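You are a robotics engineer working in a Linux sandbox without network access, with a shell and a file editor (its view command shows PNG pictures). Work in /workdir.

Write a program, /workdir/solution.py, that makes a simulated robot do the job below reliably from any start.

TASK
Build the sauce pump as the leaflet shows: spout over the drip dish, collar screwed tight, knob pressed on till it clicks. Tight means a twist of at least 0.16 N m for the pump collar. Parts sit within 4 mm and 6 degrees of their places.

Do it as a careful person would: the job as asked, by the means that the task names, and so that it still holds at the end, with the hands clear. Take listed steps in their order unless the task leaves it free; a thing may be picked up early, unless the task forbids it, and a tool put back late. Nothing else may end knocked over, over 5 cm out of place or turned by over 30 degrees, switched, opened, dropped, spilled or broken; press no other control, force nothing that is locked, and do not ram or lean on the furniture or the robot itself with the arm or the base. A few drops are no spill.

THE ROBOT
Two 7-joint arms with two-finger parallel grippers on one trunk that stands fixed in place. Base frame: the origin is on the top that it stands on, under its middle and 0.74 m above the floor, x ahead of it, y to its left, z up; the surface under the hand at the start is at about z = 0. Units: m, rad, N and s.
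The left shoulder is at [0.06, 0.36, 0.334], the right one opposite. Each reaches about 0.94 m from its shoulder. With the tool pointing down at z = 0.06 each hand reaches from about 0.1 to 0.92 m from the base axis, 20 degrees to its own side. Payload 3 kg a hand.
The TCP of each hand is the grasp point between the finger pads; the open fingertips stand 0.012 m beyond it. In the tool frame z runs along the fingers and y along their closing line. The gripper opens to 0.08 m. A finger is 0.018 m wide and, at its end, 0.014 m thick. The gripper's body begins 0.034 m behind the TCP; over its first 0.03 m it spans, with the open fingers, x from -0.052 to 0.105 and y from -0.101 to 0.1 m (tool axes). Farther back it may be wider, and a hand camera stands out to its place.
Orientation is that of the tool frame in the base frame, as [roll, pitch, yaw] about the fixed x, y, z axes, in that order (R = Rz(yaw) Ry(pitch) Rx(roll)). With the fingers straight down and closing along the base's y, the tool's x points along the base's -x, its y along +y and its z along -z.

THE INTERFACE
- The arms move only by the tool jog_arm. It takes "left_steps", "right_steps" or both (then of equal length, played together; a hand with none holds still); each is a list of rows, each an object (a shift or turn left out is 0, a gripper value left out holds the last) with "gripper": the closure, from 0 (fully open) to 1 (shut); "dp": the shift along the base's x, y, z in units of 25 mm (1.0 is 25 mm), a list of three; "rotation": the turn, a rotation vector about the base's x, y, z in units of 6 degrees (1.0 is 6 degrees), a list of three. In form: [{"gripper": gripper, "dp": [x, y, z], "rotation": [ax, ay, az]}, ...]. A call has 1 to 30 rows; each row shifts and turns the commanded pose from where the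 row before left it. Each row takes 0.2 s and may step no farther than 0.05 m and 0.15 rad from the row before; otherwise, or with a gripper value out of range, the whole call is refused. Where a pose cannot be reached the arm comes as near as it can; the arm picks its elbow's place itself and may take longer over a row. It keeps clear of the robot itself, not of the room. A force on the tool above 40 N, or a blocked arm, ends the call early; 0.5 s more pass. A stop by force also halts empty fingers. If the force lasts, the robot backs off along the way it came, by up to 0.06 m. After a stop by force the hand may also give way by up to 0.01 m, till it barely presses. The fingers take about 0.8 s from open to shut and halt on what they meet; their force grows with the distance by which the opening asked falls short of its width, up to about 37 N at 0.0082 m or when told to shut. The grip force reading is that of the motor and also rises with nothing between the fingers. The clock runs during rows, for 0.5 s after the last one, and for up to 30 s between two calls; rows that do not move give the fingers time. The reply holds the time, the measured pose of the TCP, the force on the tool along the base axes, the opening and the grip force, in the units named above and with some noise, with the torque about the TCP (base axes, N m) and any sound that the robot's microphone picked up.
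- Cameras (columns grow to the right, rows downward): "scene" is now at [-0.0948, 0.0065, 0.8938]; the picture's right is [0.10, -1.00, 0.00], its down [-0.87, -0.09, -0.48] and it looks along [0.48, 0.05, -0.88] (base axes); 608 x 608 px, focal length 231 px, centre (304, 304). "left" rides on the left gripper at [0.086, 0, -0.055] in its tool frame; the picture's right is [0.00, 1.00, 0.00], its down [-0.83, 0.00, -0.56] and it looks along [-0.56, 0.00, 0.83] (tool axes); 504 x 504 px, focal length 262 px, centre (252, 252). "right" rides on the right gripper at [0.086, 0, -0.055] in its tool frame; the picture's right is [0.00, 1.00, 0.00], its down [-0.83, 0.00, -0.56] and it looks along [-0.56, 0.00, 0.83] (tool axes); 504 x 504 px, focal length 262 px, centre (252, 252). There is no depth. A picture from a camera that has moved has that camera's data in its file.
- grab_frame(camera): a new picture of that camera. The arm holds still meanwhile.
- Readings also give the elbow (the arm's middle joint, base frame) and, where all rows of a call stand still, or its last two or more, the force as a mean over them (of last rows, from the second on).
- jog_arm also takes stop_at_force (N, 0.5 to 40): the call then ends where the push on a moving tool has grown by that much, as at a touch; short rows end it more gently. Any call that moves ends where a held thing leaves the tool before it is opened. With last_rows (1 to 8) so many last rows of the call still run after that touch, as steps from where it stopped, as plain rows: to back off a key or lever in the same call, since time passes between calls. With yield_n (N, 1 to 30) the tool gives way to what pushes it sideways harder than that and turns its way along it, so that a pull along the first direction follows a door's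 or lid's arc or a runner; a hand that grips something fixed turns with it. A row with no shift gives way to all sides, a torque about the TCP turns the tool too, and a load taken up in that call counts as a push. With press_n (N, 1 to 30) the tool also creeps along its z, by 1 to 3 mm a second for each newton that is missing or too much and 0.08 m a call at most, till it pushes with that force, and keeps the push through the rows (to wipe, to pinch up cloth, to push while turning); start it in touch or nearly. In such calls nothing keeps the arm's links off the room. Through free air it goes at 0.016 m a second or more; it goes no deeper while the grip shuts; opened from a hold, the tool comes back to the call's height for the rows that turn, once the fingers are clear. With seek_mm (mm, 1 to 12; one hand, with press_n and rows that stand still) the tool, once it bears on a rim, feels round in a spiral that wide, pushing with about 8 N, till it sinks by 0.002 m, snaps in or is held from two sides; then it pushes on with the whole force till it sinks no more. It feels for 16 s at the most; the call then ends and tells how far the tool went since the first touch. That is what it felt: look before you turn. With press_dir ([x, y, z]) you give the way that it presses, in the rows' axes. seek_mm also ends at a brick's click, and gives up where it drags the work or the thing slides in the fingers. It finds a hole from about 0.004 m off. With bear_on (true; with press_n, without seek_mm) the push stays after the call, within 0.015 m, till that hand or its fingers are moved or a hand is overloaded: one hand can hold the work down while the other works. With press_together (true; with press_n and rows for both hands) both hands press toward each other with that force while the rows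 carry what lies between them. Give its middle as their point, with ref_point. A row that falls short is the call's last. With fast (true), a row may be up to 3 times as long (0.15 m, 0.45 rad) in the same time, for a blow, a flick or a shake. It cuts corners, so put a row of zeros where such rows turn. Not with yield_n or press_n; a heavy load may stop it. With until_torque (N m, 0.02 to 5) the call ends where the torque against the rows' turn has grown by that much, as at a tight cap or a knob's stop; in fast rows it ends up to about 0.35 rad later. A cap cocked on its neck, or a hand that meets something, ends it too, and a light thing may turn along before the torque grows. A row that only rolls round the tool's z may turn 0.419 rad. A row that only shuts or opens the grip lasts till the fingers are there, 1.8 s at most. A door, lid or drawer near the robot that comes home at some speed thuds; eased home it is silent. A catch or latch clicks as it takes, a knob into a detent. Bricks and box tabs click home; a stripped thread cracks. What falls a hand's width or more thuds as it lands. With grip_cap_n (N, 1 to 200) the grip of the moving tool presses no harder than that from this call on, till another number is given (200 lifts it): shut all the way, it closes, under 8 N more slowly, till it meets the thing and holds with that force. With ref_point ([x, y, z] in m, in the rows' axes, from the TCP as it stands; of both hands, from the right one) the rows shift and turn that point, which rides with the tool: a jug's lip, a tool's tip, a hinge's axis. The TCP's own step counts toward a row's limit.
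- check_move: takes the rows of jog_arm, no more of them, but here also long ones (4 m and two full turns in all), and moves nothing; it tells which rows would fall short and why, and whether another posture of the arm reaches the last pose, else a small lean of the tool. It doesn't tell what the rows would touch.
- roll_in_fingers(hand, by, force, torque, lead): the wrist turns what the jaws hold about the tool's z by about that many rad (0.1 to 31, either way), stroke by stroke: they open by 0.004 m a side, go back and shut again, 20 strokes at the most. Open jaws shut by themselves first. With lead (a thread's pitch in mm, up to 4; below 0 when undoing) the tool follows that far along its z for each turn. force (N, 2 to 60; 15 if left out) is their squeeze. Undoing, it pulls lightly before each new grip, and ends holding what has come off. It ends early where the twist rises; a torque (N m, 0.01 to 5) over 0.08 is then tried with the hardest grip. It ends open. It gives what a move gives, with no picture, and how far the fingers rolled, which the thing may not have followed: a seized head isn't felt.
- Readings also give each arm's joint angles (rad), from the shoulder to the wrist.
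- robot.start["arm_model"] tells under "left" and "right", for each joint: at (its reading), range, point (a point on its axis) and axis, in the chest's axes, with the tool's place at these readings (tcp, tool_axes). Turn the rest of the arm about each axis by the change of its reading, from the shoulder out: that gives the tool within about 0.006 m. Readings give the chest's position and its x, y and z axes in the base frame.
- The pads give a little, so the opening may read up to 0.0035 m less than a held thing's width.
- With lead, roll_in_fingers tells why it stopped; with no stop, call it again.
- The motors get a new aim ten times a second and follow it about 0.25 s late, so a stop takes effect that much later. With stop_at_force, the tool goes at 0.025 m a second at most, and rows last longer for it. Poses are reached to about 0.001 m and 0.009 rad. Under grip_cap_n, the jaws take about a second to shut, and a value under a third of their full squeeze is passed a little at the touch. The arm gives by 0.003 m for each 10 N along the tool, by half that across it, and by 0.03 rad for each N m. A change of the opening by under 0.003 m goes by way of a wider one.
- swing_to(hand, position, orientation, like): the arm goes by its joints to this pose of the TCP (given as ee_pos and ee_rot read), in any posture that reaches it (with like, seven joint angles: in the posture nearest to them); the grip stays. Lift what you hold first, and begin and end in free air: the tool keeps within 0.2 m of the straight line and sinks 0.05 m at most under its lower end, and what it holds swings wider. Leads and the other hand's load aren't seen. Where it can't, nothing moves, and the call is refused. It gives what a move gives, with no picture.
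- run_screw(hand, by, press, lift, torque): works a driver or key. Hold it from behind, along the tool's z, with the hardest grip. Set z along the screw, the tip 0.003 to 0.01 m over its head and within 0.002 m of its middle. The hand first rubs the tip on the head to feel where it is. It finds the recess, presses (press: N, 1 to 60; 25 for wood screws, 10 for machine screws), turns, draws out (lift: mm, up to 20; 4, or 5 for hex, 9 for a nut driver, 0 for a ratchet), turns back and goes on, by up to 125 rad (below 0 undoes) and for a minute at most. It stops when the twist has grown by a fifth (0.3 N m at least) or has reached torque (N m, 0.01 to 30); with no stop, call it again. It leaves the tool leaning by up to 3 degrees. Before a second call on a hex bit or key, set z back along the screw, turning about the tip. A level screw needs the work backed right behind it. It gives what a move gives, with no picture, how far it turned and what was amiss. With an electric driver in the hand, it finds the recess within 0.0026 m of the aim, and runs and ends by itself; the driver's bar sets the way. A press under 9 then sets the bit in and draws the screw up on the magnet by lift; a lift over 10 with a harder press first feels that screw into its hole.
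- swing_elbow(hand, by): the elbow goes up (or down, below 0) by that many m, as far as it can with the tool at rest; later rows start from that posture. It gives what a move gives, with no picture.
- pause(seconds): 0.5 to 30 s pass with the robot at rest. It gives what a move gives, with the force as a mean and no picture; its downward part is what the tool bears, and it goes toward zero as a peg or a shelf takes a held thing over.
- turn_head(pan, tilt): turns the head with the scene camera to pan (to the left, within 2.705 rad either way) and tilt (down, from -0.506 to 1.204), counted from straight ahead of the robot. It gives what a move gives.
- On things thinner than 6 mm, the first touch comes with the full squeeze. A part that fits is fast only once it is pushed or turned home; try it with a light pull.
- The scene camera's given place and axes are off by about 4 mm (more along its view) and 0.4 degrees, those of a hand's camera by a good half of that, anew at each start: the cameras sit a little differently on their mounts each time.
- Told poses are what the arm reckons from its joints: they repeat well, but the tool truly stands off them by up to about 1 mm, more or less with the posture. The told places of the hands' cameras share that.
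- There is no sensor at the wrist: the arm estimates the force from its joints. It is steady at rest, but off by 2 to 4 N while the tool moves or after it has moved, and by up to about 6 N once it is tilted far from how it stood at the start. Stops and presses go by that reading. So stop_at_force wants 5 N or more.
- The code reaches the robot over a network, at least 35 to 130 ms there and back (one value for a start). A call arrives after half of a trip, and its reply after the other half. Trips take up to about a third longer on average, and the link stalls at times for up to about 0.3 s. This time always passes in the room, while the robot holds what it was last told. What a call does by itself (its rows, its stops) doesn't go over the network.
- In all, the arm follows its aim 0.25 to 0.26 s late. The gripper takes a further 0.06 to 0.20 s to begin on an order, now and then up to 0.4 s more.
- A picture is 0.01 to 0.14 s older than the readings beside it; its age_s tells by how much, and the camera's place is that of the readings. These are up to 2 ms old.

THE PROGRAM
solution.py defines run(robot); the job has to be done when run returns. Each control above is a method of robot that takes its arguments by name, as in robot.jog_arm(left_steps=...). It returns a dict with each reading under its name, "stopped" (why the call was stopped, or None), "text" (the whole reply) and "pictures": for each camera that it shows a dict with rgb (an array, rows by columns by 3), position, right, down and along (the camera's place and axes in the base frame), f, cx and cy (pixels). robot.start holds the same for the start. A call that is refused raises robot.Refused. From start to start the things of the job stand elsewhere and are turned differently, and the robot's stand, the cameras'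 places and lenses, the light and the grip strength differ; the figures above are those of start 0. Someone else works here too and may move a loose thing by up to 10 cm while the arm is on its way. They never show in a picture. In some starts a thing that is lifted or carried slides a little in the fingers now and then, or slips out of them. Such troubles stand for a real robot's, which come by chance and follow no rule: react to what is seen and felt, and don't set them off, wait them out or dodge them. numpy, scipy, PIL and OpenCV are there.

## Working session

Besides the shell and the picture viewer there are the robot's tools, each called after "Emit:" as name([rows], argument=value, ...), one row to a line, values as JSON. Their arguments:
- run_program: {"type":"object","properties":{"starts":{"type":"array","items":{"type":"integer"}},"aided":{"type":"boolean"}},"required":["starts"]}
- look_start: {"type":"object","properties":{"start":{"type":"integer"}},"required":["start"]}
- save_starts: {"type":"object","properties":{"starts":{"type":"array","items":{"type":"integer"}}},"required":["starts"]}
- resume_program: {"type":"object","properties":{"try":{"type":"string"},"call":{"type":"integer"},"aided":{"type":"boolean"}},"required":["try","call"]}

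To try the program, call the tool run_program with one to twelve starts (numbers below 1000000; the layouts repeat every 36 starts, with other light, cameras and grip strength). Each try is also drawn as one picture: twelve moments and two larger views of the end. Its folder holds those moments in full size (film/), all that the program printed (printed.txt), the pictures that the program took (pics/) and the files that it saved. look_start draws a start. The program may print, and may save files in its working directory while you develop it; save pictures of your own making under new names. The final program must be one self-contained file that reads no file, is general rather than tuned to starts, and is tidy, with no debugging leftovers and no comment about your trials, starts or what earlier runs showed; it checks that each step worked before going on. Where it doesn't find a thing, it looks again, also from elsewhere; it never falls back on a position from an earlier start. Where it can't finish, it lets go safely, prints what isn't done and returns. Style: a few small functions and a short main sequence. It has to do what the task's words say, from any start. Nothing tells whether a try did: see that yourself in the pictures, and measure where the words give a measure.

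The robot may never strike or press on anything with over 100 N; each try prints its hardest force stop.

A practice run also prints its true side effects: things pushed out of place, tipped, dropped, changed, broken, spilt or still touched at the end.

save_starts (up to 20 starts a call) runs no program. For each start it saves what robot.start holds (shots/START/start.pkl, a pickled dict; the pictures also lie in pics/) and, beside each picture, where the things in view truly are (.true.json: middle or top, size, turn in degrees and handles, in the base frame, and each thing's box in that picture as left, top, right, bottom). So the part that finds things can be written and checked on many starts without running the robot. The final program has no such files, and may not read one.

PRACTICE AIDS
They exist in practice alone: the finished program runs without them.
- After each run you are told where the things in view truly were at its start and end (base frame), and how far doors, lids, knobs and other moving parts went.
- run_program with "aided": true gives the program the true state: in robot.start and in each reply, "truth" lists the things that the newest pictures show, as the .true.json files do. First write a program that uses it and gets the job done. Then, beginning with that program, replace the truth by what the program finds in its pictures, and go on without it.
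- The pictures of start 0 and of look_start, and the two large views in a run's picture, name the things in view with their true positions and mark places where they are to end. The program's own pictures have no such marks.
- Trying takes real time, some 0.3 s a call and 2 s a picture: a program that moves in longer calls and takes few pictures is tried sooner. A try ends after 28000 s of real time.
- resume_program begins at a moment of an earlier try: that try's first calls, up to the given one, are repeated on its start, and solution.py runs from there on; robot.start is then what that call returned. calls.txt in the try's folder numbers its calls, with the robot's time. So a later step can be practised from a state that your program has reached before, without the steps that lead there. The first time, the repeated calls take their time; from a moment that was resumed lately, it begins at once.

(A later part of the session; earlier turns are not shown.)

```bash
cd /workdir && cat src/plan.py src/job.py
```

```text
# ---------------------------------------------------------------- planning

Way = namedtuple("Way", "point width turns slants cost")
Grip = namedtuple("Grip", "name pose width final")  # a part's pose in the tool frame, and whether it can be built in so
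Grasp = namedtuple("Grasp", "tool grip opening cost")
ROUND, TOP, SIDE = np.arange(0, 360, 15), np.arange(-60, 61, 15), np.arange(75, 286, 15)
WAYS = {  # grip point and width in mm; turns of the hand about the part's axis, its slants from that axis; cost
    "jar": [Way((0, 0, 104), 58, (0, 180), TOP[3:], 0), Way((-20, 0, 104), 58, (0,), TOP, .6), Way((20, 0, 104), 58, (180,), TOP, .6)]
    + [Way((x, 0, 103), 58, (0, 180), TOP, 1.2) for x in (-45, 45)] + [Way((x, 0, 105), 3, (90, 270), TOP, 2) for x in (-58, 58)]
    + [Way((x, 0, 12), 55, (0, 180), SIDE, 0) for x in (-45, 0, 45)],
    "body": [Way((0, 0, 130), 35, ROUND, TOP[3:6], 0)] + [Way((0, 0, 85 - z), 33, ROUND, SIDE, z / 25) for z in (0, 10, 25, 45)],
    "ball": [Way((0, 0, 8), 16, ROUND, TOP, 0)],
    "spring": [Way((0, 0, 65), 26, ROUND, TOP, 0)] + [Way((0, 0, z), 26, ROUND, SIDE, z / 50) for z in (12, 25)],
    "plunger": [Way((0, 0, z), 12, ROUND, TOP, (82 - z) / 30) for z in (82, 72)]
    + [Way((0, 0, z), width, ROUND, SIDE, 0) for z, width in ((7, 28), (28, 12), (42, 12))],
    "collar": [Way((0, 0, 16.5), 46, ROUND, TOP, 0), Way((0, 0, 10), 46, ROUND, TOP, .2), Way((0, 0, 4), 46, ROUND, SIDE, 0)],
    "knob": [Way((0, 0, 20), 38, ROUND, TOP, 0), Way((0, 0, 3), 22, ROUND, SIDE, 0)],
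}
PASSING = 2.5  # the cost of passing a part from hand to hand
MARGINS = (.003, .002, .0005, -.002)  # the room asked for round a grasping hand: first on a plain grid of grasps, then wriggling


def backed(tools, distances, way=None):
    """Each tool pose drawn back by the distances, along its own axis or along a way in base axes."""
    steps = np.array(distances)[:, None]
    return tools[:, None] @ shift(-Z * steps) if way is None else shift(way * steps) @ tools[:, None]


def hands_on(way, attitudes):
    """Tool poses in a part's own frame, from the hand's turn, slant and lean in degrees and its offsets in mm."""
    turns, slants, leans, aside, back = np.moveaxis(attitudes, -1, 0)
    offsets = np.stack([aside, 0 * back, -back], -1) / 1000
    return shift(np.divide(way.point, 1000)) @ spin(Z, turns) @ spin(Y, slants) @ spin(X, leans) @ DOWN @ shift(offsets)


def plain_attitudes(turns, slants):
    return np.reshape(np.meshgrid(turns, slants, 0., 0., 2.5), (5, -1)).T


def steep(tools):
    return (tools[..., 2, 2] < -.48) & (np.abs(tools[..., 2, 1]) < .45)


def wriggled(way, P, attitudes, around, lean):
    """The roomiest of the attitudes, each shaken about for more room, and then for an upright hand and a deep hold."""
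    def merit(tried):
        tools = P @ hands_on(way, tried)
        room = tool_room(gripper(way.width + 10), None, backed(tools, [0, .025, .06]), around).min(1)
        return 1000 * np.minimum(room, .004) - 3 * tools[:, 2, 2] - .2 * norm(tried[:, 3:], axis=1) + 99 * steep(tools)

    best = attitudes + [0, 0, 0, 0, 4]
    best = best[np.argsort(-merit(best))[:40]]
    low, high = [-720, way.slants[0], -lean, -4, 1], [720, way.slants[-1], lean, 4, 9]
    for size in np.geomspace(1, .1, 24):
        steps = RANDOM.normal(0, size, (6, *best.shape)) * [10 * (way.turns is ROUND), 10, lean / 3, 2, 2]
        tried = np.concatenate([best[None], np.clip(best + steps, low, high)])
        score = merit(tried.reshape(-1, 5)).reshape(len(tried), -1)
        best = tried[score.argmax(0), range(len(best))][np.argsort(-score.max(0))[:3 + len(best) * 5 // 6]]
    return best


def free_grasps(way, P, tools, own, around, margin):
    """For each tool pose: the least rise and widest opening that let the hand come in and shut freely, and their cost."""
    left, point = np.arange(len(tools)), spot(P, np.divide(way.point, 1000))
    for extra, rise in ((e, r) for e in (18, 10) for r in (0, .002, .004, .006, .008, .01)):
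        tried, opening = shift(Z * rise) @ tools[left], min(80, way.width + extra)
        room = tool_room(gripper(way.width), None, tried, around)
        free = (room > margin / 2) & (np.abs(spot(inv(tried), point)) < [.007, .003, .0095]).all(1)
        rooms = tool_room(gripper(opening), None, backed(tried[free], [0, .005, .012, .022, .035, .05, .07]), [*around, own])
        room[free] = np.where(rooms[:, 0] > margin / 2, rooms[:, 1:].min(1), -1)
        free &= room > margin
        for k in np.flatnonzero(free):
            yield left[k], tried[k], opening, 40 * rise + 4 / extra + .003 / max(room[k], .001)
        left = left[~free]


def leaves_room(grip):
    """Can the other hand take a part by its top while it is held so?"""
    way = WAYS[grip.name][0]
    takers = hands_on(way, plain_attitudes(ROUND[::2], 0))
    return gripper(way.width).room(takers, gripper(grip.width), inv(grip.pose)).max() > .008


def grasps(bench, name, margin):
    """The ways to take hold of a part where it is; one that is held already is taken by its top alone."""
    own, holder = (SHAPES[name], bench.things[name]), [(arm.shape(), arm.T) for arm in bench.arms if arm.load]
    around = bench.obstacles(name) + holder
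    reversible = name == "spring" and own[1][2, 2] < .5 and not holder
    ends = [np.eye(4), spin(X, 180) @ shift(-.075 * Z)][:1 + reversible]
    for P, way in ((own[1] @ end, way) for end in ends for way in WAYS[name] if not (holder and way.slants is SIDE)):
        final, level = way.slants is not SIDE, np.degrees(np.arctan2(P[2, 1], P[2, 0])) * (way.turns is ROUND)
        attitudes = plain_attitudes(np.add(way.turns, level), way.slants)
        attitudes = attitudes[steep(P @ hands_on(way, attitudes))]
        if margin < MARGINS[0] and len(attitudes):
            attitudes = wriggled(way, P, attitudes, [*around, own, (TRUNK, np.eye(4))], 25 if name == "ball" else 4)
        tools, slants = P @ hands_on(way, attitudes), attitudes[:, 1]
        costs = way.cost + 1 + tools[:, 2, 2] + 2 * np.abs(tools[:, 2, 1]) + final * ((slants / 60) ** 2 + (slants > 20) * .5)
        for k, tool, opening, price in free_grasps(way, P, tools, own, around, margin):
            grip = Grip(name, inv(tool) @ P, way.width, final)
            if final or leaves_room(grip):
                yield Grasp(tool, grip, opening, costs[k] + price + RANDOM.random() * bench.mishaps)


def set_down(bench, arm, grip, goals, rise):
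    """The cheapest way to lower a held part onto one of the goal poses: its cost, that goal, and a posture over it,
    if possible a little aside so that the hand's camera sees past the part."""
    tools, around = goals @ inv(grip.pose), bench.obstacles(grip.name)
    for aside, price in ((.045, 0), (0, .5)):
        paths = np.concatenate([backed(tools, [rise, rise, rise / 2, 0], Z), backed(tools, [.035, .07])], 1)
        paths[:, 0, :2, 3] -= aside * tools[:, :2, 0]
        keep = np.flatnonzero(tool_room(gripper(min(80, grip.width + 10)), None, paths, around).min(1) > .0004)
        keep = keep[tool_room(gripper(grip.width), grip, paths[keep, :2], around).min(1) > .005]
        track, cost = bench.postures(arm, paths[keep], grip) if len(keep) else (None, np.array([np.inf]))
        if cost.min() < np.inf:
            return cost.min() + price, goals[keep[cost.argmin()]], track[cost.argmin(), 0]
    return np.inf, None, None


def choose(bench, name, margin):
    """The cheapest free arm, grasp and posture with which a part can be built in or passed on, or None."""
    found, options = list(grasps(bench, name, margin)), []
    tools = np.array([g.tool for g in found]).reshape(-1, 4, 4)
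    paths = np.concatenate([backed(tools, [0, .035, .07]), backed(tools, [.03, .06], Z)], 1)
    for arm in (arm for arm in bench.arms if found and not arm.load):
        track, cost = bench.postures(arm, paths)
        cost += RANDOM.random() * bench.mishaps
        options += [(c + g.cost + PASSING * (not g.grip.final), arm, g, q[2]) for c, g, q in zip(cost, found, track) if c < np.inf]
    least, best = np.inf, None
    for cost, arm, grasp, posture in sorted(options, key=lambda option: option[0]):
        if cost + .7 > least:
            break
        price, goal, _ = set_down(bench, arm, grasp.grip, *targets(bench, name)) if grasp.grip.final else (.7, None, None)
        tools = [grasp.tool] + ([] if goal is None else [goal @ inv(grasp.grip.pose)])
        if cost + price < least and not any(bench.barred(arm, tool) for tool in tools):
            least, best = cost + price, (arm, grasp, posture)
    return best


def hemming(bench, name, places):
    """A price for how closely the robot and the other things stand round each of these places for a part."""
    around = [*bench.obstacles(name, "board", "second board"), (TRUNK, np.eye(4))]
    return -200 * np.min([shape.distance(carry(inv(T), places + .03 * Z), .2) for shape, T in around], 0)


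def standing_room(bench, name):
    """Upright poses for a part at a few level places that are well clear of everything else."""
    places = RANDOM.uniform([.22, -.5, 0], [.46, .3, 0], (200, 3))
    levels = floor_height(bench.things, places[:, None] + ring(.03, 0))
    places = (places + levels[:, :1] * Z)[np.ptp(levels, axis=1) == 0]
    return np.concatenate(shift(places[np.argsort(hemming(bench, name, places))[:8], None]) @ spin(Z, ROUND[::2]))


def drag(bench, arm, T):
    """The stroke that best draws the ball into the open, under the spring that is held over it at tool pose T."""
    at = bench.things["ball"][:3, 3]
    steps = np.array([[*way, 0, 0, veer] for length in (.04, .07, .12) for way in ring(length, 0) for veer in (-.6, 0, .6)])
    paths = nudged(T, steps[:, None] * np.linspace(0, 1, 9)[:, None], spot(inv(T), at))
    free = tool_room(arm.shape(), arm.load, paths, bench.obstacles("ball")).min(1) > .001
    cost = bench.postures(arm, paths[free], arm.load)[1] + hemming(bench, "ball", at + steps[free, :3])
    for k in np.argsort(cost)[:np.isfinite(cost).sum()]:
        if "short" not in bench.verdict(arm, *paths[free][k]):
            return paths[free][k, -1]
    raise Trouble("the ball can't be drawn into the open")


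def shoves(bench, name):
    """Strokes of a shut hand, each from its end back, that shove a part aside; and how hemmed in each leaves the part."""
    shape, T, hand = SHAPES[name], bench.things[name], gripper(0)
    skin, others = carry(T, shape.skin), [*bench.obstacles(name), (TRUNK, np.eye(4))]
    headings, turns, slants, behind, depths = RANDOM.uniform([0, 0, -50, .015, .006], [360, 360, 50, .035, .014], (40000, 5)).T
    ways, tips = spot(spin(Z, headings), X), RANDOM.choice(skin[skin[:, 2] > skin[:, 2].max() - .002], len(turns))
    tips -= behind[:, None] * ways + (depths - .00015 * np.abs(slants))[:, None] * Z
    tools = shift(tips) @ spin(Z, turns) @ spin(Y, slants) @ DOWN @ shift(-.012 * Z)
    free = tool_room(hand, None, tools, [*others, (shape, T)]) > .002
    steps = shift(ways[free, None] * [[.09], [.06], [.03]])
    paths = np.concatenate([steps @ tools[free, None], backed(tools[free], [0, .02, .045, .07])], 1)
    free = (tool_room(hand, None, paths, others).min(1) > .002) & (hand.room(paths[:, 4], shape, T) > .002)
    free &= tool_room(shape, None, shift(.009 * Z) @ steps[:, 1:] @ T, others).min(1) > -.004
    price = hemming(bench, name, spot(steps[free, 1] @ T, shape.middle))
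    best = np.argsort(price)[:150]
    return paths[free][best], price[best]


def offering(bench, arm):
    """A posture that holds the part out in free air, its top up or toward the other hand."""
    side, top = np.sign(arm.points[0, 1]), SHAPES[arm.load.name].corners[:, 2].max()
    leans, turns = np.reshape(np.meshgrid([0, 25, 50], ROUND), (2, -1))
    tools = shift([.4, 0, .42]) @ spin(X, side * leans) @ spin(Z, turns) @ shift(-top * Z) @ inv(arm.load.pose)
    track, cost = bench.postures(arm, backed(tools, [0, .07]), arm.load)
    cost += leans / 50 + side * tools[:, 1, 2] + RANDOM.random(len(cost)) * bench.mishaps
    if cost.min() == np.inf:
        raise Trouble(f"the {arm.load.name} can't be held out")
    return track[cost.argmin(), 0]


# ---------------------------------------------------------------- looking round

VANTAGES = [((.42, .25, .36), 120, 15), ((.33, -.08, .34), 80, 10), ((.25, .18, .36), 0, 30), ((.33, .44, .34), -80, 15),
            ((.22, .66, .34), -30, 15)]


def park(bench):
    for arm in sorted(bench.arms, key=lambda arm: -norm(arm.q - PARK)):
        bench.travel(arm, PARK)


def survey(bench, wander):
    """Pictures of the whole table from both hands, from the usual vantages or from others."""
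    views = []
    if bench.things:
        park(bench)
    bench.things["unseen"] = np.eye(4)
    try:
        park(bench)
        for arm, side in zip(bench.arms, (1, -1)):
            bench.grip(arm, .08)
            for eye, azimuth, lean in VANTAGES[:4 + wander]:
                eye = np.multiply(eye, [1, side, 1]) + wander * RANDOM.uniform(-1, 1, (8, 3)) * [.1, .1, .02]
                attitude = spin(Z, side * azimuth + wander * RANDOM.uniform(-70, 70, 8)) @ spin(Y, lean) @ DOWN
                track, cost = bench.postures(arm, (shift(eye) @ attitude @ shift(-LENS[:3, 3]))[:, None])
                if cost.min() < np.inf:
                    bench.travel(arm, track[cost.argmin(), 0])
                    views.append(bench.look(arm))
            bench.travel(arm, PARK)
    finally:
        del bench.things["unseen"]
    return views


def take_stock(bench, needed):
    """Find what stands on the table, looking again from elsewhere until the stand and the needed part are found."""
    views, things = [], bench.things
    for wander in (0, 1, 1):
        views += survey(bench, wander or bench.mishaps > 1)
        stays = lambda n: n in things and n not in PARTS and support(SHAPES[n], things[n], views, placed(things, n)) > .35
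        names = [name for name in LOOKS if name not in bench.built and not stays(name)]
        former = {name: [things.pop(name)] for name in names if name in things}
        for name in names:
            misled = lambda T: sum(n == name and norm(T[:3, 3] - at) < .015 for n, at in bench.empty)
            found = sorted(search(name, views, things), key=misled) or former.get(name)
            if found:
                things[name] = found[0]
            if found and name == "stand":
                calibrate(bench.arms, views, things)
                for part in bench.built:
                    things[part] = seat(SEATS[part].host, things[SEATS[part].host], 1000 * things[part][2, 3])
        if needed in things and "stand" in things:
            return
    raise Trouble(f"the {needed if 'stand' in things else 'stand'} can't be found")


def reach(bench, paths, price=0):
    """Bring the handier arm to the end of the easiest of these paths of tool poses, the other one parked; gives the arm."""
    price = price + np.where(tool_room(gripper(80), None, paths[:, -1], bench.obstacles()) > .008, 0, np.inf)
< truncated lines 257-303 >
...3])
    if arm.opening < .004 and (width > 4 or support(SHAPES[name], T, [view], []) < .25):
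        arm.load = None
        raise Trouble(f"the {name} has slipped out of the fingers")
    arm.load = arm.load._replace(pose=inv(arm.T) @ T)
    view.screens += arm.held()
    return view


# ---------------------------------------------------------------- handling

def move(bench, arm, T, force=15):
    """Glide through what should be free air."""
    stopped = bench.glide(arm, T, stop_at_force=force)
    if stopped or norm(gap(arm.T, T)[:3]) > .006:
        raise Trouble(f"the {arm.hand} hand {'was ' + stopped if stopped else 'fell short'}")


def let_go(bench, arm):
    """Open the fingers a little and draw back."""
    bench.grip(arm, arm.opening + .011)
    arm.load = None
    bench.glide(arm, arm.T @ shift(-.07 * Z), stop_at_force=20)


def rake(bench):
    """Draw a ball that no hand can reach into the open, under the spring's hollow end, and stand the spring aside."""
    arm = take(bench, "spring")
    hover(bench, arm, *targets(bench, "spring"))
    sight_load(bench, arm)
    T = nearest(arm, targets(bench, "spring")[0] @ inv(arm.load.pose))
    step = drag(bench, arm, T) @ inv(T)
    move(bench, arm, shift(.02 * Z) @ T)
    bench.glide(arm, shift(-.009 * Z) @ T, pace=.001, stop_at_force=5)
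    low = shift(.002 * Z) @ arm.T
    for pose in (low, step @ low, shift(.04 * Z) @ step @ low):
        move(bench, arm, pose)
    bench.things["ball"] = step @ bench.things["ball"]
    bench.taken_from = standing_room(bench, "spring")[0]
    put_back(bench, arm)


def shove(bench, name):
    """Shove a part that lies too hemmed in to be grasped toward free table."""
    paths, price = shoves(bench, name)
    if len(paths):
        arm = reach(bench, paths, price)
        end, start = paths[norm(gap(arm.T, paths[:, -1]), axis=1).argmin(), [0, 3]]
        bench.grip(arm, 0)
        bench.glide(arm, start, stop_at_force=8)
        bench.glide(arm, end, stop_at_force=12)
        move(bench, arm, arm.T @ shift(-.07 * Z))
        del bench.things[name]


def approach(bench, name):
    """Bring an open hand in front of a part; gives the arm and the grasp."""
    for _ in range(4):
        for margin in MARGINS:
            if plan := choose(bench, name, margin):
                break
        else:
            if bench.mishaps and not any(arm.load for arm in bench.arms):
                rake(bench) if name == "ball" else shove(bench, name)
            raise Trouble(f"no hand can take hold of the {name}")
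        (arm, grasp, posture), before = plan, bench.things[name]
        if not bench.other(arm).load:
            bench.travel(bench.other(arm), PARK)
            if bench.barred(arm, grasp.tool):
                continue
        bench.grip(arm, grasp.opening / 1000)
        bench.travel(arm, posture)
        sight(bench, name, arm)
        hand, tool = gripper(grasp.opening), bench.things[name] @ inv(before) @ grasp.tool
        tool = shift(Z * max(0, .0012 - hand.lowest(tool))) @ tool
        room = tool_room(hand, None, backed(tool[None], [0, .012, .025, .04, .055]), bench.obstacles()).min()
        if room > min(margin, .001) - .0015 and norm(gap(grasp.tool, tool) / [.01, .01, .01, .15, .15, .15]) < 1:
            return arm, grasp._replace(tool=tool)
    raise Trouble(f"the {name} doesn't keep its place")


def over_stand(bench, T):
    return "stand" in bench.things and norm((T - bench.things["stand"])[:2, 3]) < .025


def pick(bench, name):
    """Take up a part from the table, or out of the other hand; gives the arm."""
    arm, grasp = approach(bench, name)
    move(bench, arm, grasp.tool @ shift(-.055 * Z))
    bench.glide(arm, grasp.tool, stop_at_force=10)
    if norm(gap(arm.T, grasp.tool)[:3]) > .006:
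        raise Trouble(f"the hand is blocked on its way to the {name}")
    bench.grip(arm, 0)
    if not -5 < 1000 * arm.opening - grasp.grip.width < 3:
        raise Trouble(f"the fingers missed the {name}")
    giver, T, bench.clicked = bench.other(arm), bench.things.pop(name), False
    arm.load = grasp.grip._replace(pose=shift(Z * (inv(arm.T) @ grasp.tool)[2, 3]) @ grasp.grip.pose)
    if giver.load:
        let_go(bench, giver)
        bench.travel(giver, PARK)
    else:
        bench.taken_from = grasp.tool @ grasp.grip.pose
        sight_load(bench, arm)
        rise = SEATS[name].stages[0][1] / 1000 - T[2, 3] if over_stand(bench, T) else .06
        move(bench, arm, shift(Z * rise) @ arm.T, 25)
    return arm


def take(bench, name):
    """Get a part into a hand by its top, by way of the other hand if it lies awkwardly; gives the arm."""
    arm = pick(bench, name)
    if arm.load.final:
        return arm
    sight_load(bench, arm)
    bench.travel(arm, offering(bench, arm))
    sight_load(bench, arm)
    bench.things[name] = arm.T @ arm.load.pose
    return pick(bench, name)


def hover(bench, arm, goals, rise):
    """Carry the held part over the handiest of the goal poses; gives that goal."""
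    sight_load(bench, arm)
    cost, goal, posture = set_down(bench, arm, arm.load, goals, rise)
    if cost == np.inf:
        raise Trouble(f"the {arm.load.name} can't be set down as it is held")
    bench.travel(arm, posture)
    return goal


def put_back(bench, arm):
    """Set the held part down as it was found, or upright in the open."""
    name = arm.load.name
    goal = hover(bench, arm, np.concatenate([bench.taken_from[None], standing_room(bench, name)]), .06)
    sight_load(bench, arm)
    move(bench, arm, shift(.05 * Z) @ goal @ inv(arm.load.pose))
    bench.glide(arm, shift(-.001 * Z) @ goal @ inv(arm.load.pose), pace=.003, stop_at_force=6)
    let_go(bench, arm)
    bench.things[name] = goal


# ---------------------------------------------------------------- building

Seat = namedtuple("Seat", "host stages rest turns")
SEATS = {  # what a part sits on; over what, and at which heights in mm, it is lined up on its way down and then let go;
    # the height at which it rests; and how it may be turned there
    "stand": Seat(None, [], 0, ONE),
    "jar": Seat("stand", [("stand", 125), ("stand", 105), ("stand", 15)], 15, (0, 180)),
    "body": Seat("jar", [("jar", 150), ("jar", 42), ("jar", 27)], 27, ONE),
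    "ball": Seat("body", [("body", 195), ("body", 180), ("body", 171)], 30, ROUND),
    "spring": Seat("body", [("body", 197), ("body", 173), ("body", 158), ("body", 125)], 35, ROUND),
    "plunger": Seat("body", [("body", 190), ("body", 173), ("body", 158), ("body", 110)], 110, ROUND),
    "collar": Seat("body", [("plunger", 236), ("plunger", 204), ("body", 173), ("body", 162)], 162, ROUND),
    "knob": Seat("plunger", [("plunger", 236), ("plunger", 219), ("plunger", 203)], 202, ROUND),
}
TIGHT = 154  # the collar's height in mm when it is screwed home
IN_BORE = {  # the ring of light that shows a part down the bore: height and radii in mm, lit share, least brightness
    "ball": (13, (0, 4), .7, .6), "spring": (76, (11.8, 9.8, 13.8), .35, .35)}


def seat(host, T, height, turns=0):
    """Upright poses at that height in line with the top of the host, which has pose T."""
    top = SHAPES[host].corners[:, 2].max()
    at = spot(T, top * Z) + Z * ((height - SEATS[host].rest) / 1000 - top)
    return shift(at) @ spin(Z, heading(T) + np.array(turns))


def targets(bench, name):
    """The poses in which a part may be let go, and how far above them it is first lined up."""
    if name == "spring" and "ball" not in bench.built:  # as a rake over the loose ball, leaning away from the nearer arm's foot
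        at = bench.things["ball"][:3, 3]
        lean = .35 * unit(np.cross(Z, at - bench.arms[int(at[1] < 0)].points[0]))
        return shift(at + .007 * Z) @ turn(lean) @ spin(Z, ROUND), .04
    (_, first), *_, (host, last) = SEATS[name].stages
    return seat(host, bench.things[host], last, SEATS[name].turns), (first - last) / 1000


def nearest(arm, tools):
    return tools[norm(gap(arm.T, tools)[:, 3:], axis=1).argmin()]


def descend(bench, arm):
    """Ease the held part into its seat, pecking in a widening spiral round a rim in the way; tells whether it got there."""
    (_, stages, _, turns), jams, views = SEATS[arm.load.name], Counter(), []
    for (host, above), (_, below) in zip(stages, stages[1:]):
        for lift in (0, *[.003] * 15):
            views = views[:1] + [sight_load(bench, arm)]
            T = nearest(arm, seat(host, sight_built(bench, host, views), below, turns) @ inv(arm.load.pose))
            T = shift(spot(turn(2.4 * jams[host] * Z), .0008 * jams[host] ** .5 * X)) @ T
            if norm(gap(arm.T, T)[3:]) > .25:
                return False
            held = (arm.T @ arm.load.pose - T @ arm.load.pose)[2, 3]
            move(bench, arm, shift(Z * (held + lift)) @ T)
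            bench.glide(arm, shift(-.001 * Z) @ T, pace=.0015, stop_at_force=6)
            if arm.T[2, 3] - T[2, 3] < np.clip((above - below) / 5000, .0022, .008):
                break
            jams[host] += 1
        else:
            return False
    return True


def clicked(bench, arm):
    """Press the knob on; tells whether its click was heard."""
    bench.jog(arm, [{}] * 5, press_n=10, press_dir=[0, 0, -1])
    return bench.clicked


def insert(bench, arm):
    """Put the held part into its seat, drawing it back and lining it up anew where it doesn't go in."""
    name = arm.load.name
    for _ in range(2):
        hover(bench, arm, *targets(bench, name))
        if descend(bench, arm) and (name != "knob" or clicked(bench, arm)):
            return
        move(bench, arm, shift(Z * (SEATS[name].stages[0][1] / 1000 - (arm.T @ arm.load.pose)[2, 3])) @ arm.T, 25)
    raise Trouble(f"the {name} doesn't go in")


def confirm(bench, name, height, views=()):
    """See that a part sits in its place; one that is seen a little beside it is noted there."""
    things, host = bench.things, SEATS[name].host
    things[name] = place = seat(host, things[host], height)
    if name in IN_BORE:
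        *rings, least = IN_BORE[name]
        seen = ridge(peer(bench, spot(things[host], .14 * Z), 0), things[host], *rings) > least
    else:
        views = [*views, peer(bench, spot(place, SHAPES[name].corners[:, 2].max() * Z), 55, views)]
        place = seat(host, sight_built(bench, host, views), height)
        things[name] = refit(name, place, views, things, SNUG, (.004, .004, .003, .04, .04, .04), hub=0 * X)
        seen = rating(name, things[name], views, things) > (.13 if name == "plunger" else .3)
    if not seen:
        del things[name]
        raise Trouble(f"the {name} isn't seen in its place")
    if np.abs(gap(place, things[name]) / [.007, .007, .0035, .1, .1, .1]).max() > 1:
        raise Trouble(f"the {name} doesn't sit in its place")


def landed(bench, name):
    """Is a part that got lost, or was let go over its place, in that place after all? The knob must have clicked."""
    if "stand" in bench.things and (name not in bench.things or over_stand(bench, bench.things[name])):
        with suppress(Trouble):
            confirm(bench, name, SEATS[name].rest)
            return name != "knob" or bench.clicked
    return False


def install(bench, name):
    """Take up a part, build it in, and see that it sits right."""
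    if name == "knob" and bench.clicked:
        raise Trouble("the knob has clicked but doesn't look right")
    arm = take(bench, name)
    insert(bench, arm)
    let_go(bench, arm)
    confirm(bench, name, SEATS[name].rest, [bench.look(arm)])


def straddle(bench):
    """Bring an open, upright hand down round the collar as far as the plunger's rod allows; gives the arm."""
    above = lambda body: seat("body", body, 181, ROUND) @ DOWN
    arm = reach(bench, backed(above(bench.things["body"]), [0, .035, .07]))
    bench.grip(arm, .058)
    for height in (.045, .005):
        T = nearest(arm, above(sight_built(bench, "body", [bench.look(arm)])))
        move(bench, arm, shift(Z * max(height, arm.T[2, 3] - T[2, 3] - .01)) @ T)
        move(bench, arm, shift(Z * height) @ T)
    bench.glide(arm, shift(-.005 * Z) @ T, pace=.001, stop_at_force=5)
    move(bench, arm, shift(.0005 * Z) @ arm.T)
    return arm


def tighten(bench, name):
    """Screw the collar down till a fresh grip meets nearly twice the twist that is asked; undo one that binds early."""
    arm, turned = straddle(bench), 0
    for _ in range(4):
        reply = bench.call("roll_in_fingers", hand=arm.hand, by=22, force=30, torque=.3)
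        turned += reply["fingers rolled"]
        if "twist" in str(reply["stopped"]) and reply["fingers rolled"] < .2:
            break
    else:
        raise Trouble("the collar doesn't get tight")
    let_go(bench, arm)
    try:
        confirm(bench, name, TIGHT, [bench.look(arm)])
    except Trouble:
        bench.things[name] = seat("body", bench.things["body"], SEATS[name].rest)
        bench.call("roll_in_fingers", hand=straddle(bench).hand, by=-np.clip(turned, 1, 20).item(), force=30, torque=1)
        raise


# ---------------------------------------------------------------- the job

def recover(bench):
    """After a mishap: draw the empty hands out of the clutter and put down what is held."""
    for arm in sorted(bench.arms, key=lambda arm: bool(arm.load)):
        try:
            if arm.load:
                bench.things.pop(arm.load.name, None)
                bench.travel(bench.other(arm), PARK)
                put_back(bench, arm)
        except Trouble:
            if arm.load:
                bench.glide(arm, shift(-Z * (tool_room(arm.shape(), arm.load, arm.T[None], [])[0] + .001)) @ arm.T, stop_at_force=6)
        if arm.load or norm(arm.q - PARK) > .1 and (arm.T[2, 3] < .15 or bench.room(arm, arm.q[None]) < .015):
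            let_go(bench, arm)


def persist(bench, step, name):
    """Try a step until it has worked, taking stock anew where that is needed; tells whether it did work."""
    for bench.mishaps in range(9):
        try:
            if bench.mishaps and step is install and landed(bench, name):
                return True
            if name not in bench.things or "stand" not in bench.things or bench.mishaps > 1:
                take_stock(bench, name)
            step(bench, name)
            return True
        except (Trouble, LookupError, ValueError) as trouble:
            print(f"Mishap: {trouble}.")
            with suppress(Trouble):
                recover(bench)
    return False


def raise_hands(bench):
    rows = {f"{arm.hand}_steps": [{"dp": [0, 0, (.4 - arm.T[2, 3]) / .025 / 6]}] * 6 for arm in bench.arms}
    bench.call("jog_arm", **rows)


def run(robot):
    bench = Bench(robot)
    steps = [(install, name) for name in PARTS[:-1]] + [(tighten, "collar"), (install, "knob")]
    raise_hands(bench)
    while steps and persist(bench, *steps[0]):
        bench.built.append(steps.pop(0)[1])
    with suppress(Trouble):
        park(bench)
    for step, name in steps:
        print(f"Not done: {step.__name__} the {name}.")
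```

```bash
cd /workdir && sed -n 1,60p src/job.py; cat src/bench.py
```

```text
# ---------------------------------------------------------------- looking round

VANTAGES = [((.42, .25, .36), 120, 15), ((.33, -.08, .34), 80, 10), ((.25, .18, .36), 0, 30), ((.33, .44, .34), -80, 15),
            ((.22, .66, .34), -30, 15)]


def park(bench):
    for arm in sorted(bench.arms, key=lambda arm: -norm(arm.q - PARK)):
        bench.travel(arm, PARK)


def survey(bench, wander):
    """Pictures of the whole table from both hands, from the usual vantages or from others."""
    views = []
    if bench.things:
        park(bench)
    bench.things["unseen"] = np.eye(4)
    try:
        park(bench)
        for arm, side in zip(bench.arms, (1, -1)):
            bench.grip(arm, .08)
            for eye, azimuth, lean in VANTAGES[:4 + wander]:
                eye = np.multiply(eye, [1, side, 1]) + wander * RANDOM.uniform(-1, 1, (8, 3)) * [.1, .1, .02]
                attitude = spin(Z, side * azimuth + wander * RANDOM.uniform(-70, 70, 8)) @ spin(Y, lean) @ DOWN
                track, cost = bench.postures(arm, (shift(eye) @ attitude @ shift(-LENS[:3, 3]))[:, None])
                if cost.min() < np.inf:
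                    bench.travel(arm, track[cost.argmin(), 0])
                    views.append(bench.look(arm))
            bench.travel(arm, PARK)
    finally:
        del bench.things["unseen"]
    return views


def take_stock(bench, needed):
    """Find what stands on the table, looking again from elsewhere until the stand and the needed part are found."""
    views, things = [], bench.things
    for wander in (0, 1, 1):
        views += survey(bench, wander or bench.mishaps > 1)
        stays = lambda n: n in things and n not in PARTS and support(SHAPES[n], things[n], views, placed(things, n)) > .35
        names = [name for name in LOOKS if name not in bench.built and not stays(name)]
        former = {name: [things.pop(name)] for name in names if name in things}
        for name in names:
            misled = lambda T: sum(n == name and norm(T[:3, 3] - at) < .015 for n, at in bench.empty)
            found = sorted(search(name, views, things), key=misled) or former.get(name)
            if found:
                things[name] = found[0]
            if found and name == "stand":
                calibrate(bench.arms, views, things)
                for part in bench.built:
                    things[part] = seat(SEATS[part].host, things[SEATS[part].host], 1000 * things[part][2, 3])
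        if needed in things and "stand" in things:
            return
    raise Trouble(f"the {needed if 'stand' in things else 'stand'} can't be found")


def reach(bench, paths, price=0):
    """Bring the handier arm to the end of the easiest of these paths of tool poses, the other one parked; gives the arm."""


# ---------------------------------------------------------------- moving

PARK = np.array([0, -.6, 0, 1.9, 0, 1.6, 0])
SEEDS = REST + np.array([[0, 0, 0, 0, 0, 0, -1.8], [0, 0, 0, 0, 0, 0, .8], [-1.2, -.5, 1.2, .4, 0, 0, -1],
                         [1.2, -.5, -1.2, .4, 0, 0, -1], [-.6, .6, .3, .3, 1.6, 0, 0], [.6, .6, -.3, .3, -1.6, 0, 0]])


def row(step):
    """A shift and a turn, in m and rad, as a row of the robot's steps."""
    return {"dp": (step[:3] / .025).tolist(), "rotation": (np.degrees(step[3:]) / 6).tolist()}


class Bench:
    """The robot, and what it knows of the things on the table."""

    def __init__(self, robot):
        self.robot, self.things, self.built, self.clicked, self.mishaps = robot, {}, [], False, 0
        self.empty, self.taken_from = [], None  # places where a part wasn't after all; where the held part lay
        self.arms = [Arm(hand, robot.start) for hand in ("left", "right")]

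    def call(self, control, **arguments):
        try:
            reply = getattr(self.robot, control)(**arguments)
        except self.robot.Refused as refusal:
            raise Trouble(f"a move was refused: {refusal}")
        for arm in self.arms:
            arm.note(reply)
        self.clicked |= bool(re.search("heard.*(snap|click)", reply["text"]))
        return reply

    def look(self, arm):
        view = View(self.robot.grab_frame(camera=arm.hand)["pictures"][arm.hand], arm)
        arm.bias, other = gap(arm.told, view.tool), self.other(arm)
        view.screens += [(other.shape(), other.T)] if other.load else []
        return view

    def other(self, arm):
        return self.arms[arm is self.arms[0]]

    def obstacles(self, *but):
        return placed(self.things, *but)

    def room(self, arm, q):
        """Free room round the arm as it is now, in each of these postures."""
        hand, other = arm.shape(), self.other(arm)
        obstacles = self.obstacles(arm.load and arm.load.name) + other.held()
        return np.minimum(tool_room(hand, arm.load, arm.form(q)[0], obstacles),
                          arm_room(arm, q, hand, arm.load, other, other.q, obstacles))

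    def postures(self, arm, paths, load=None):
        """For each path of tool poses: the easiest free postures along it, and their cost."""
        seeds = np.tile(SEEDS, (len(paths), 1))
        paths = np.repeat(paths, len(SEEDS), 0)
        way = paths[:, 0, :2, 3] - .2 * paths[:, 0, :2, 2] - arm.points[0, :2]
        seeds[:, 0] += np.arctan2(way[:, 1], way[:, 0]) * arm.axes[0, 2]
        q, ok = arm.solve(paths[:, 0], seeds, easing=22)
        track, cost = np.repeat(q[:, None], paths.shape[1], 1), np.full(len(q), np.inf)
        for i in range(1, paths.shape[1]):
            track[ok, i], reached = arm.solve(paths[ok, i], track[ok, i - 1])
            ok[ok] = reached & (np.abs(track[ok, i] - track[ok, i - 1]).max(1) < .7)
        other = self.other(arm)
        other_q = other.q if other.load and not load else PARK
        room = arm_room(arm, track[ok], gripper(60), load, other, other_q, self.obstacles(load and load.name)).min(1)
        crowding = 100 * np.maximum(.03 - gripper(60).room(paths[ok], TRUNK, np.eye(4)).min(1), 0)
        cost[ok] = np.where(room > .003, arm.strain(track[ok]).sum(2).max(1) + .01 / (room + .002) + crowding, np.inf)
        best = cost.reshape(-1, len(SEEDS)).argmin(1) + np.arange(0, len(q), len(SEEDS))
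        return track[best], cost[best]

    def open_way(self, arm, a, b, margin):
        """Does the way between two postures keep the margin, or gain room where it starts or ends with less?"""
        length = norm((b - a) * SWEEP)
        s = np.linspace(0, 1, 3 + int(length / .012))
        q = a + s[:, None] * (b - a)
        for part in (np.r_[0:len(s) - 1:5, -1], slice(None)):
            room = self.room(arm, q[part])
            need = np.minimum(room[0] + .05 * length * s[part], room[-1] + .05 * length * (1 - s[part]))
            if (room < np.minimum(margin, need) - .002).any():
                return False
        return True

    def waypoints(self, arm, ends, spread, margin):
        """Free postures round the two ends of a move, and between them and the parked one."""
        q = np.repeat(ends, 70, 0)
        steps = RANDOM.normal([.4, 0, .8, 0, 0, 0], [.5, .5, .4, 1, 1, 2], (140, 6)) * RANDOM.uniform(.02, .25, (140, 1))
        near, _ = arm.solve(nudged(arm.form(q)[0], steps), q + RANDOM.normal(0, spread / 3, q.shape), rounds=10)
        far = RANDOM.dirichlet([.6] * 3, 70) @ np.vstack([ends, PARK]) + RANDOM.normal(0, spread, (70, 7))
        nodes = np.clip(np.vstack([near, far, PARK]), arm.low + .1, arm.high - .1)
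        return nodes[self.room(arm, nodes) > .004 + margin / 3]

    def route(self, arm, goal):
        """Postures that lead round everything from the present one to the goal."""
        ends = np.array([arm.q, goal])
        if self.open_way(arm, *ends, .022):
            return ends
        for spread, margin in ((.2, .022), (.4, .022), (.2, .014), (.7, .014), (.3, .009), (1, .009)):
            nodes = np.vstack([ends, self.waypoints(arm, ends, spread, margin)])
            heights = arm.form(nodes)[0][:, 2, 3] * bool(arm.load)
            cost = .08 + norm((nodes[:, None] - nodes) * SWEEP, axis=2) ** 2 + np.abs(heights[:, None] - heights)
            free = lru_cache(None)(lambda a, b: self.open_way(arm, nodes[a], nodes[b], margin))
            for _ in range(250):
                far, before = dijkstra(cost, indices=1, return_predecessors=True)
                way = [0]
                while way[-1] > 1 or len(way) == 1:
                    way.append(before[way[-1]])
                if way[-1] < 0:
                    break
                shut = next((pair for pair in zip(way, way[1:]) if not free(*pair)), None)
                if not shut:
                    short = [0]
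                    while short[-1] != 1:
                        short.append(next(k for k in way[::-1] if free(short[-1], k)))
                    return nodes[short]
                cost[shut] = cost[shut[::-1]] = 0
        raise Trouble(f"no free way for the {arm.hand} arm")

    def swing(self, arm, a, b):
        """Go from posture a to posture b, in halves where the robot finds the tool's way too crooked."""
        T = arm.form(b)[0]
        try:
            reply = self.call("swing_to", hand=arm.hand, position=T[:3, 3].tolist(), like=b.tolist(),
                              orientation=Rotation.from_matrix(T[:3, :3]).as_euler("xyz").tolist())
        except Trouble:
            if np.abs(b - a).max() < .3:
                raise
            self.swing(arm, a, (a + b) / 2)
            return self.swing(arm, (a + b) / 2, b)
        if reply["stopped"]:
            raise Trouble(f"the {arm.hand} arm was stopped: {reply['stopped']}")

    def travel(self, arm, goal):
        if np.abs(goal - arm.q).max() > .025:
            way = self.route(arm, goal)
            for a, b in zip(way, way[1:]):
                self.swing(arm, a, b)

    def verdict(self, arm, *poses):
        """What the robot itself says of moving the tool straight from pose to pose."""
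        rows = [row(gap(a, b)) for a, b in zip((arm.T, *poses), poses)]
        return self.robot.check_move(**{arm.hand + "_steps": rows})["text"]

    def barred(self, arm, T):
        """Does the robot's own body keep the tool from pose T, or from the way in to it?"""
        answers = (self.verdict(arm, T @ shift(-back * Z)) for back in (-.005, .07))
        return any("no clear posture" in answer and "other arm" not in answer for answer in answers)

    def jog(self, arm, rows, **options):
        return self.call("jog_arm", **{arm.hand + "_steps": rows}, **options)

    def glide(self, arm, T, pace=.02, **options):
        """Move the tool straight to pose T; tells whether something stopped it."""
        step = gap(arm.T, T)
        n = min(30, 1 + int(max(norm(step[:3]) / pace, norm(step[3:]) / .1)))
        return self.jog(arm, [row(step / n)] * n, **options)["stopped"]

    def grip(self, arm, opening):
        if abs(min(opening, .08) - arm.opening) > .0015 or not opening:
            self.jog(arm, [{"gripper": float(np.clip(1 - opening / .08, 0, 1))}])
```

```bash
cd /workdir && cat src/arm.py; ls runs | tail -8; W=200 ./lg 045 179 0 9999 "choose|barred|Mishap|=====|verdict|search" | head -90
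```

```text
# ---------------------------------------------------------------- arms

REST = np.array([0, -.3, 0, 2.2, 0, 1.2, 0])
SWEEP = np.array([.6, .6, .5, .5, .3, .35, .2])
BOUNDS = np.array([[-.35, -.66, 0], [.66, .95, 1.2]])


class Arm:
    """One arm: its kinematics, its rough form as balls, and its present state."""

    def __init__(self, hand, start):
        model, chest = start["arm_model"][hand], np.array(start["chest position"])
        self.hand, self.zero, self.load, self.mount = hand, np.array(model["at"]), None, np.eye(4)
        self.bias = np.zeros(6)
        self.low, self.high = np.array(model["range"]).T
        self.axes, self.points = unit(np.array(model["axis"])), np.array(model["point"]) + chest
        self.tool = frame(model["tcp"] + chest, model["tool_axes"])
        self.twists = np.zeros((7, 4, 4))
        self.twists[:, :3, :3] = np.cross(np.eye(3), self.axes[:, None])
        self.twists[:, :3, 3] = np.cross(self.points, self.axes)
        (shoulder, _, upper, elbow, wrist, _, flange), axes = self.points, self.axes
        fore = axes[4] * ((elbow - wrist) @ axes[4])
        balls = [(0, shoulder + s * axes[1], .075) for s in (-.06, .06)]
        balls += [(2, shoulder + s * (upper - shoulder), .07) for s in (.35, .6, .85)]
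        balls += [(3, elbow + s * axes[3], .068) for s in (-.05, .05)]
        balls += [(4, wrist + s * fore, .062) for s in (.8, .6, .4)]
        balls += [(4, wrist + a * fore + s * axes[5], r) for a, r in ((.22, .055), (0, .062)) for s in (-.065, .065)]
        balls += [(5, flange - s * self.tool[:3, 2], .055) for s in (.09, .14)]
        self.ball_links, self.ball_points, self.radii = map(np.array, zip(*balls))
        self.note(start)

    def note(self, reply):
        read = lambda key: np.array(reply[f"{self.hand}_{key}"])
        self.q, self.opening = read("joint angles"), float(read("grip_width"))
        self.told = shift(read("ee_pos")) @ turn(Rotation.from_euler("xyz", read("ee_rot")).as_rotvec())

    @property
    def T(self):
        """The tool's pose, made to agree with the place of its camera."""
        return nudged(self.told, self.bias)

    def shape(self):
        return gripper(2 * round(500 * self.opening))

    def held(self):
        """The part in the hand, if any, as a list of shape and pose."""
        return [(SHAPES[self.load.name], self.T @ self.load.pose)] if self.load else []

    def links(self, q):
        a = (q - self.zero)[..., None, None]
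        steps = np.eye(4) + np.sin(a) * self.twists + (1 - np.cos(a)) * (self.twists @ self.twists)
        return np.stack(list(accumulate(np.moveaxis(steps, -3, 0), np.matmul)), -3)

    def form(self, q):
        """Tool poses and ball centres in these postures."""
        links = self.links(q)
        own = links[..., self.ball_links, :3, :]
        return links[..., -1, :, :] @ self.tool, (own[..., :3] * self.ball_points[:, None]).sum(-1) + own[..., 3]

    def strain(self, q):
        """How awkward postures are, joint by joint."""
        limits = np.exp((self.low - q) / .2) + np.exp((q - self.high) / .2)
        return 2 * limits + np.array([.1, .05, .1, 0, .1, .03, .02]) * (q - REST) ** 2

    def solve(self, goals, q, easing=0, rounds=8):
        """Postures that reach the goals, found from postures q, and which of them do reach."""
        for i in range(easing + rounds):
            links = self.links(q)
            tool = links[:, -1] @ self.tool
            axes = (links[..., :3, :3] * self.axes[:, None]).sum(-1)
            points = (links[..., :3, :3] * self.points[:, None]).sum(-1) + links[..., :3, 3]
            J = np.concatenate([np.cross(axes, tool[:, None, :3, 3] - points), .3 * axes], -1)
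            miss = gap(tool, goals) * [1, 1, 1, .3, .3, .3]
            ease = np.clip((self.strain(q - .01) - self.strain(q + .01)) * 8, -.3, .3) * (i < easing)
            left = miss - (J * ease[..., None]).sum(1)
            step = ease + (J @ np.linalg.solve(J.transpose(0, 2, 1) @ J + 2e-4 * np.eye(6), left[..., None]))[..., 0]
            q = np.clip(q + step / np.maximum(1, 2 * np.abs(step).max(1, keepdims=True)), self.low + .05, self.high - .05)
        return q, norm(miss, axis=1) < 5e-4


def tool_room(hand, load, tools, obstacles):
    """Free room round a hand, and the load in it, at each tool pose."""
    room = np.full(tools.shape[:-2], np.inf)
    for shape, poses in [(hand, tools)] + ([(SHAPES[load.name], tools @ load.pose)] if load else []):
        room = np.min([room, shape.lowest(poses)] + [shape.room(poses, *thing) for thing in obstacles], 0)
    return room


def arm_room(arm, q, hand, load, other, other_q, obstacles):
    """Free room round the arm, and between its hand and the robot, in each posture."""
    tools, centres = arm.form(q)
    other_tool, other_centres = other.form(other_q)
    rooms = [np.minimum(centres - BOUNDS[0], BOUNDS[1] - centres).min(-1) - arm.radii]
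    rooms += [shape.distance(carry(inv(T), centres), .12) - arm.radii
              for shape, T in [*obstacles, (other.shape(), other_tool)]]
    rooms += [TRUNK.distance(centres[..., 5:, :], .12) - arm.radii[5:] - .005]
    rooms += [(norm(centres[..., None, :] - other_centres, axis=-1) - other.radii).min(-1) - arm.radii - .015]
    rooms += [(norm(centres[..., -6:, None, :] - centres[..., None, :3, :], axis=-1) - arm.radii[:3]).min(-1) - .06]
    near = np.concatenate([centres[..., :7, :], np.broadcast_to(other_centres, centres.shape)], -2)
    for shape, poses in [(hand, tools)] + ([(SHAPES[load.name], tools @ load.pose)] if load else []):
        corners = carry(poses, shape.corners)[..., :2]
        rooms += [np.minimum(corners - BOUNDS[0, :2], BOUNDS[1, :2] - corners).min(-1)]
        rooms += [shape.distance(carry(inv(poses), near), .12) - np.r_[arm.radii[:7], other.radii + .015]]
        rooms += [shape.room(poses, *body)[..., None] for body in ((other.shape(), other_tool), (TRUNK, np.eye(4)))]
    return np.concatenate(rooms, -1).min(-1)
041_start176
042_start143
042_start172
043_start35
044_start143
044_start179
045_start143
045_start179
[1 1.8] ===== install jar
[23 33.3] search leaflet 2 [0.532 -0.131 0.] | err [0.4 -0.2 0.5] tilt 0.0/0 yaw 1/-90.0
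[23 33.3] search board 6 [0.283 -0.269 0.] 
[23 33.3] search second board 3 [0.281 0.19 0.] 
[23 33.3] search press 4 [0.383 -0.589 0.] | err [1.7 0.3 0.] tilt 0.0/0 yaw 179/-90.0
[23 33.3] search stand 3 [0.213 -0.006 0.] | err [-0.9 -0.3 0.] tilt 0.0/0 yaw -4/86.0
[23 33.3] search jar 8 [0.271 0.277 0.008] | err [-0.7 0.3 -0.4] tilt 0.1/0 yaw 128/38.0
[23 33.3] search body 3 [0.184 0.048 0.032] | err [-0.8 0.4 0.5] tilt 87.2/87 yaw 4/94.0
[23 33.3] search cup 2 [0.281 0.140 0.] 
[23 33.3] search knob 18 [0.323 -0.431 0.000] | err [1.8 0.7 -0.3] tilt 1.2/0 yaw -7/-171.0
[23 33.3] search collar 8 [0.082 -0.223 0.000] | err [1.1 -0.2 -0.1] tilt 0.5/0 yaw 0/27.0
[23 33.3] search plunger 7 [0.206 -0.119 0.000] | err [-0. 0.6 -0.1] tilt 0.4/0 yaw -5/122.0
[23 33.3] search spring 6 [0.231 -0.356 0.008] | err [-0.9 -0.9 0.] tilt 2.5/0 yaw 177/113.0
[23 33.3] search ball 1 [0.164 -0.388 -0.000] | err [4.5 -0.9 -0.1] tilt 0.0/0 yaw 10/85.0
[23 33.3] search peg 1 [0.233 -0.268 0.] 
[23 33.3] choose jar 0.003 0.6s ('right', 'axis', array([-0.16, 0.2 , -0.97]), 'open', 76, 'final', 0.66)
[40 89.5] Mishap: the jar has slipped out of the fingers.
[42 91.2] ===== install body
[42 91.2] choose body 0.003 0.5s ('right', 'axis', array([-0.02, 0.3 , -0.95]), 'open', 51, 'PASS', 1.26)
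[57 114.9] choose body 0.003 0.3s ('left', 'axis', array([0. , -0.01, -1.]), 'open', 53, 'final', 0.53)
[80 158.0] ===== install ball
[80 158.0] choose ball 0.003 0.6s None
[80 158.0] choose ball 0.002 2.0s None
[80 158.0] choose ball 0.000 2.0s None
[80 158.0] choose ball -0.002 1.7s None
[80 158.0] Mishap: no hand can take hold of the ball.
[80 158.0] choose ball 0.003 0.3s None
[80 158.0] choose ball 0.002 1.8s None
[80 158.0] choose ball 0.000 2.0s None
[80 158.0] choose ball -0.002 1.9s None
[80 158.0] barred left [-0.73 -0.1 -0.68]
[80 158.0] barred left [-0.73 -0.1 -0.68]
[80 158.0] barred left [-0.73 -0.1 -0.68]
[80 158.0] barred left [-0.73 -0.1 -0.68]
[80 158.0] barred left [-0.73 -0.1 -0.68]
[80 158.0] barred left [-0.73 -0.1 -0.68]
[80 158.0] barred left [-0.73 -0.1 -0.68]
[80 158.0] choose spring 0.003 4.2s ('right', 'axis', array([-0.71, 0.12, -0.7]), 'open', 44, 'final', 2.1)
[83 183.2] Mishap: the spring isn't where it was.
[112 222.6] search knob 20 [0.321 -0.431 0.000] | err [0.8 0.6 0.1] tilt 3.2/0 yaw 5/-171.0
[112 222.6] search collar 6 [0.081 -0.223 0.000] | err [0.5 -0.9 -0.2] tilt 0.2/0 yaw -8/27.0
[112 222.6] search plunger 5 [0.206 -0.120 0.000] | err [0.2 0. -0.1] tilt 0.8/0 yaw -1/122.0
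[112 222.6] search spring 6 [0.232 -0.355 0.008] | err [-1. 0.2 -0.] tilt 2.3/0 yaw -31/113.0
[112 222.6] search ball 1 [0.161 -0.387 -0.000] 
[112 222.6] choose ball 0.003 0.7s None
[112 222.6] choose ball 0.002 2.0s None
[112 222.6] choose ball 0.000 1.4s None
[112 222.6] choose ball -0.002 1.8s None
[112 222.6] barred left [-0.55 -0.01 -0.84]
[112 222.6] barred left [-0.55 -0.01 -0.84]
[112 222.6] barred left [-0.55 -0.01 -0.84]
[112 222.6] barred left [-0.73 -0.11 -0.68]
[112 222.6] barred left [-0.73 -0.11 -0.68]
[112 222.6] barred left [-0.73 -0.11 -0.68]
[112 222.6] barred left [-0.55 -0.01 -0.84]
[112 222.6] barred left [-0.55 -0.01 -0.84]
[112 222.6] barred left [-0.86 -0.21 -0.47]
[112 222.6] barred left [-0.37 -0.24 -0.9]
[112 222.6] barred left [-0.73 -0.11 -0.68]
[112 222.6] barred right [-0.76 0.01 -0.65]
[112 222.6] barred left [-0.73 -0.11 -0.68]
[112 222.6] barred left [-0.73 -0.11 -0.68]
[112 222.6] barred left [-0.73 -0.11 -0.68]
[112 222.6] barred left [-0.73 -0.11 -0.68]
[112 222.6] barred left [-0.86 -0.21 -0.47]
[112 222.6] choose spring 0.003 5.8s ('right', 'axis', array([-0.71, -0.47, -0.52]), 'open', 44, 'final', 2.62)
[124 271.4] Mishap: the ball can't be drawn into the open.
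[162 326.4] search knob 19 [0.321 -0.432 0.000] | err [0.8 -0.2 -0.2] tilt 1.8/0 yaw 7/-171.0
[162 326.4] search collar 6 [0.080 -0.223 0.001] | err [0.4 -0.5 1.1] tilt 3.4/0 yaw -1/27.0
[162 326.4] search plunger 2 [0.207 -0.119 0.] | err [0.5 0.3 -0.2] tilt 0.1/0 yaw -4/122.0
[162 326.4] search spring 10 [0.352 -0.230 0.008] | err [1.1 -0.7 0.] tilt 2.5/0 yaw 3/147.0
[162 326.4] search ball 1 [0.161 -0.388 -0.000] 
[162 326.4] choose ball 0.003 0.4s None
[162 326.4] choose ball 0.002 1.0s None
[162 326.4] choose ball 0.000 1.0s None
[162 326.4] choose ball -0.002 1.1s None
[162 326.4] barred left [-0.55 0.01 -0.83]
[162 326.4] barred left [-0.55 0.01 -0.83]
[162 326.4] barred left [-0.55 0.01 -0.83]
[162 326.4] barred left [-0.55 0.01 -0.83]
[162 326.4] barred left [-0.55 0.01 -0.83]
[162 326.4] barred left [-0.55 0.01 -0.83]
[162 326.4] barred left [-0.55 0.01 -0.83]
[162 326.4] barred left [-0.55 0.01 -0.83]
[162 326.4] barred left [-0.55 0.01 -0.83]
[162 326.4] barred left [-0.69 -0.19 -0.7]
[162 326.4] barred left [-0.69 -0.19 -0.7]
[162 326.4] barred left [-0.69 -0.19 -0.7]
[162 326.4] barred left [-0.69 -0.19 -0.7]
[162 326.4] barred left [-0.55 0.01 -0.83]
```

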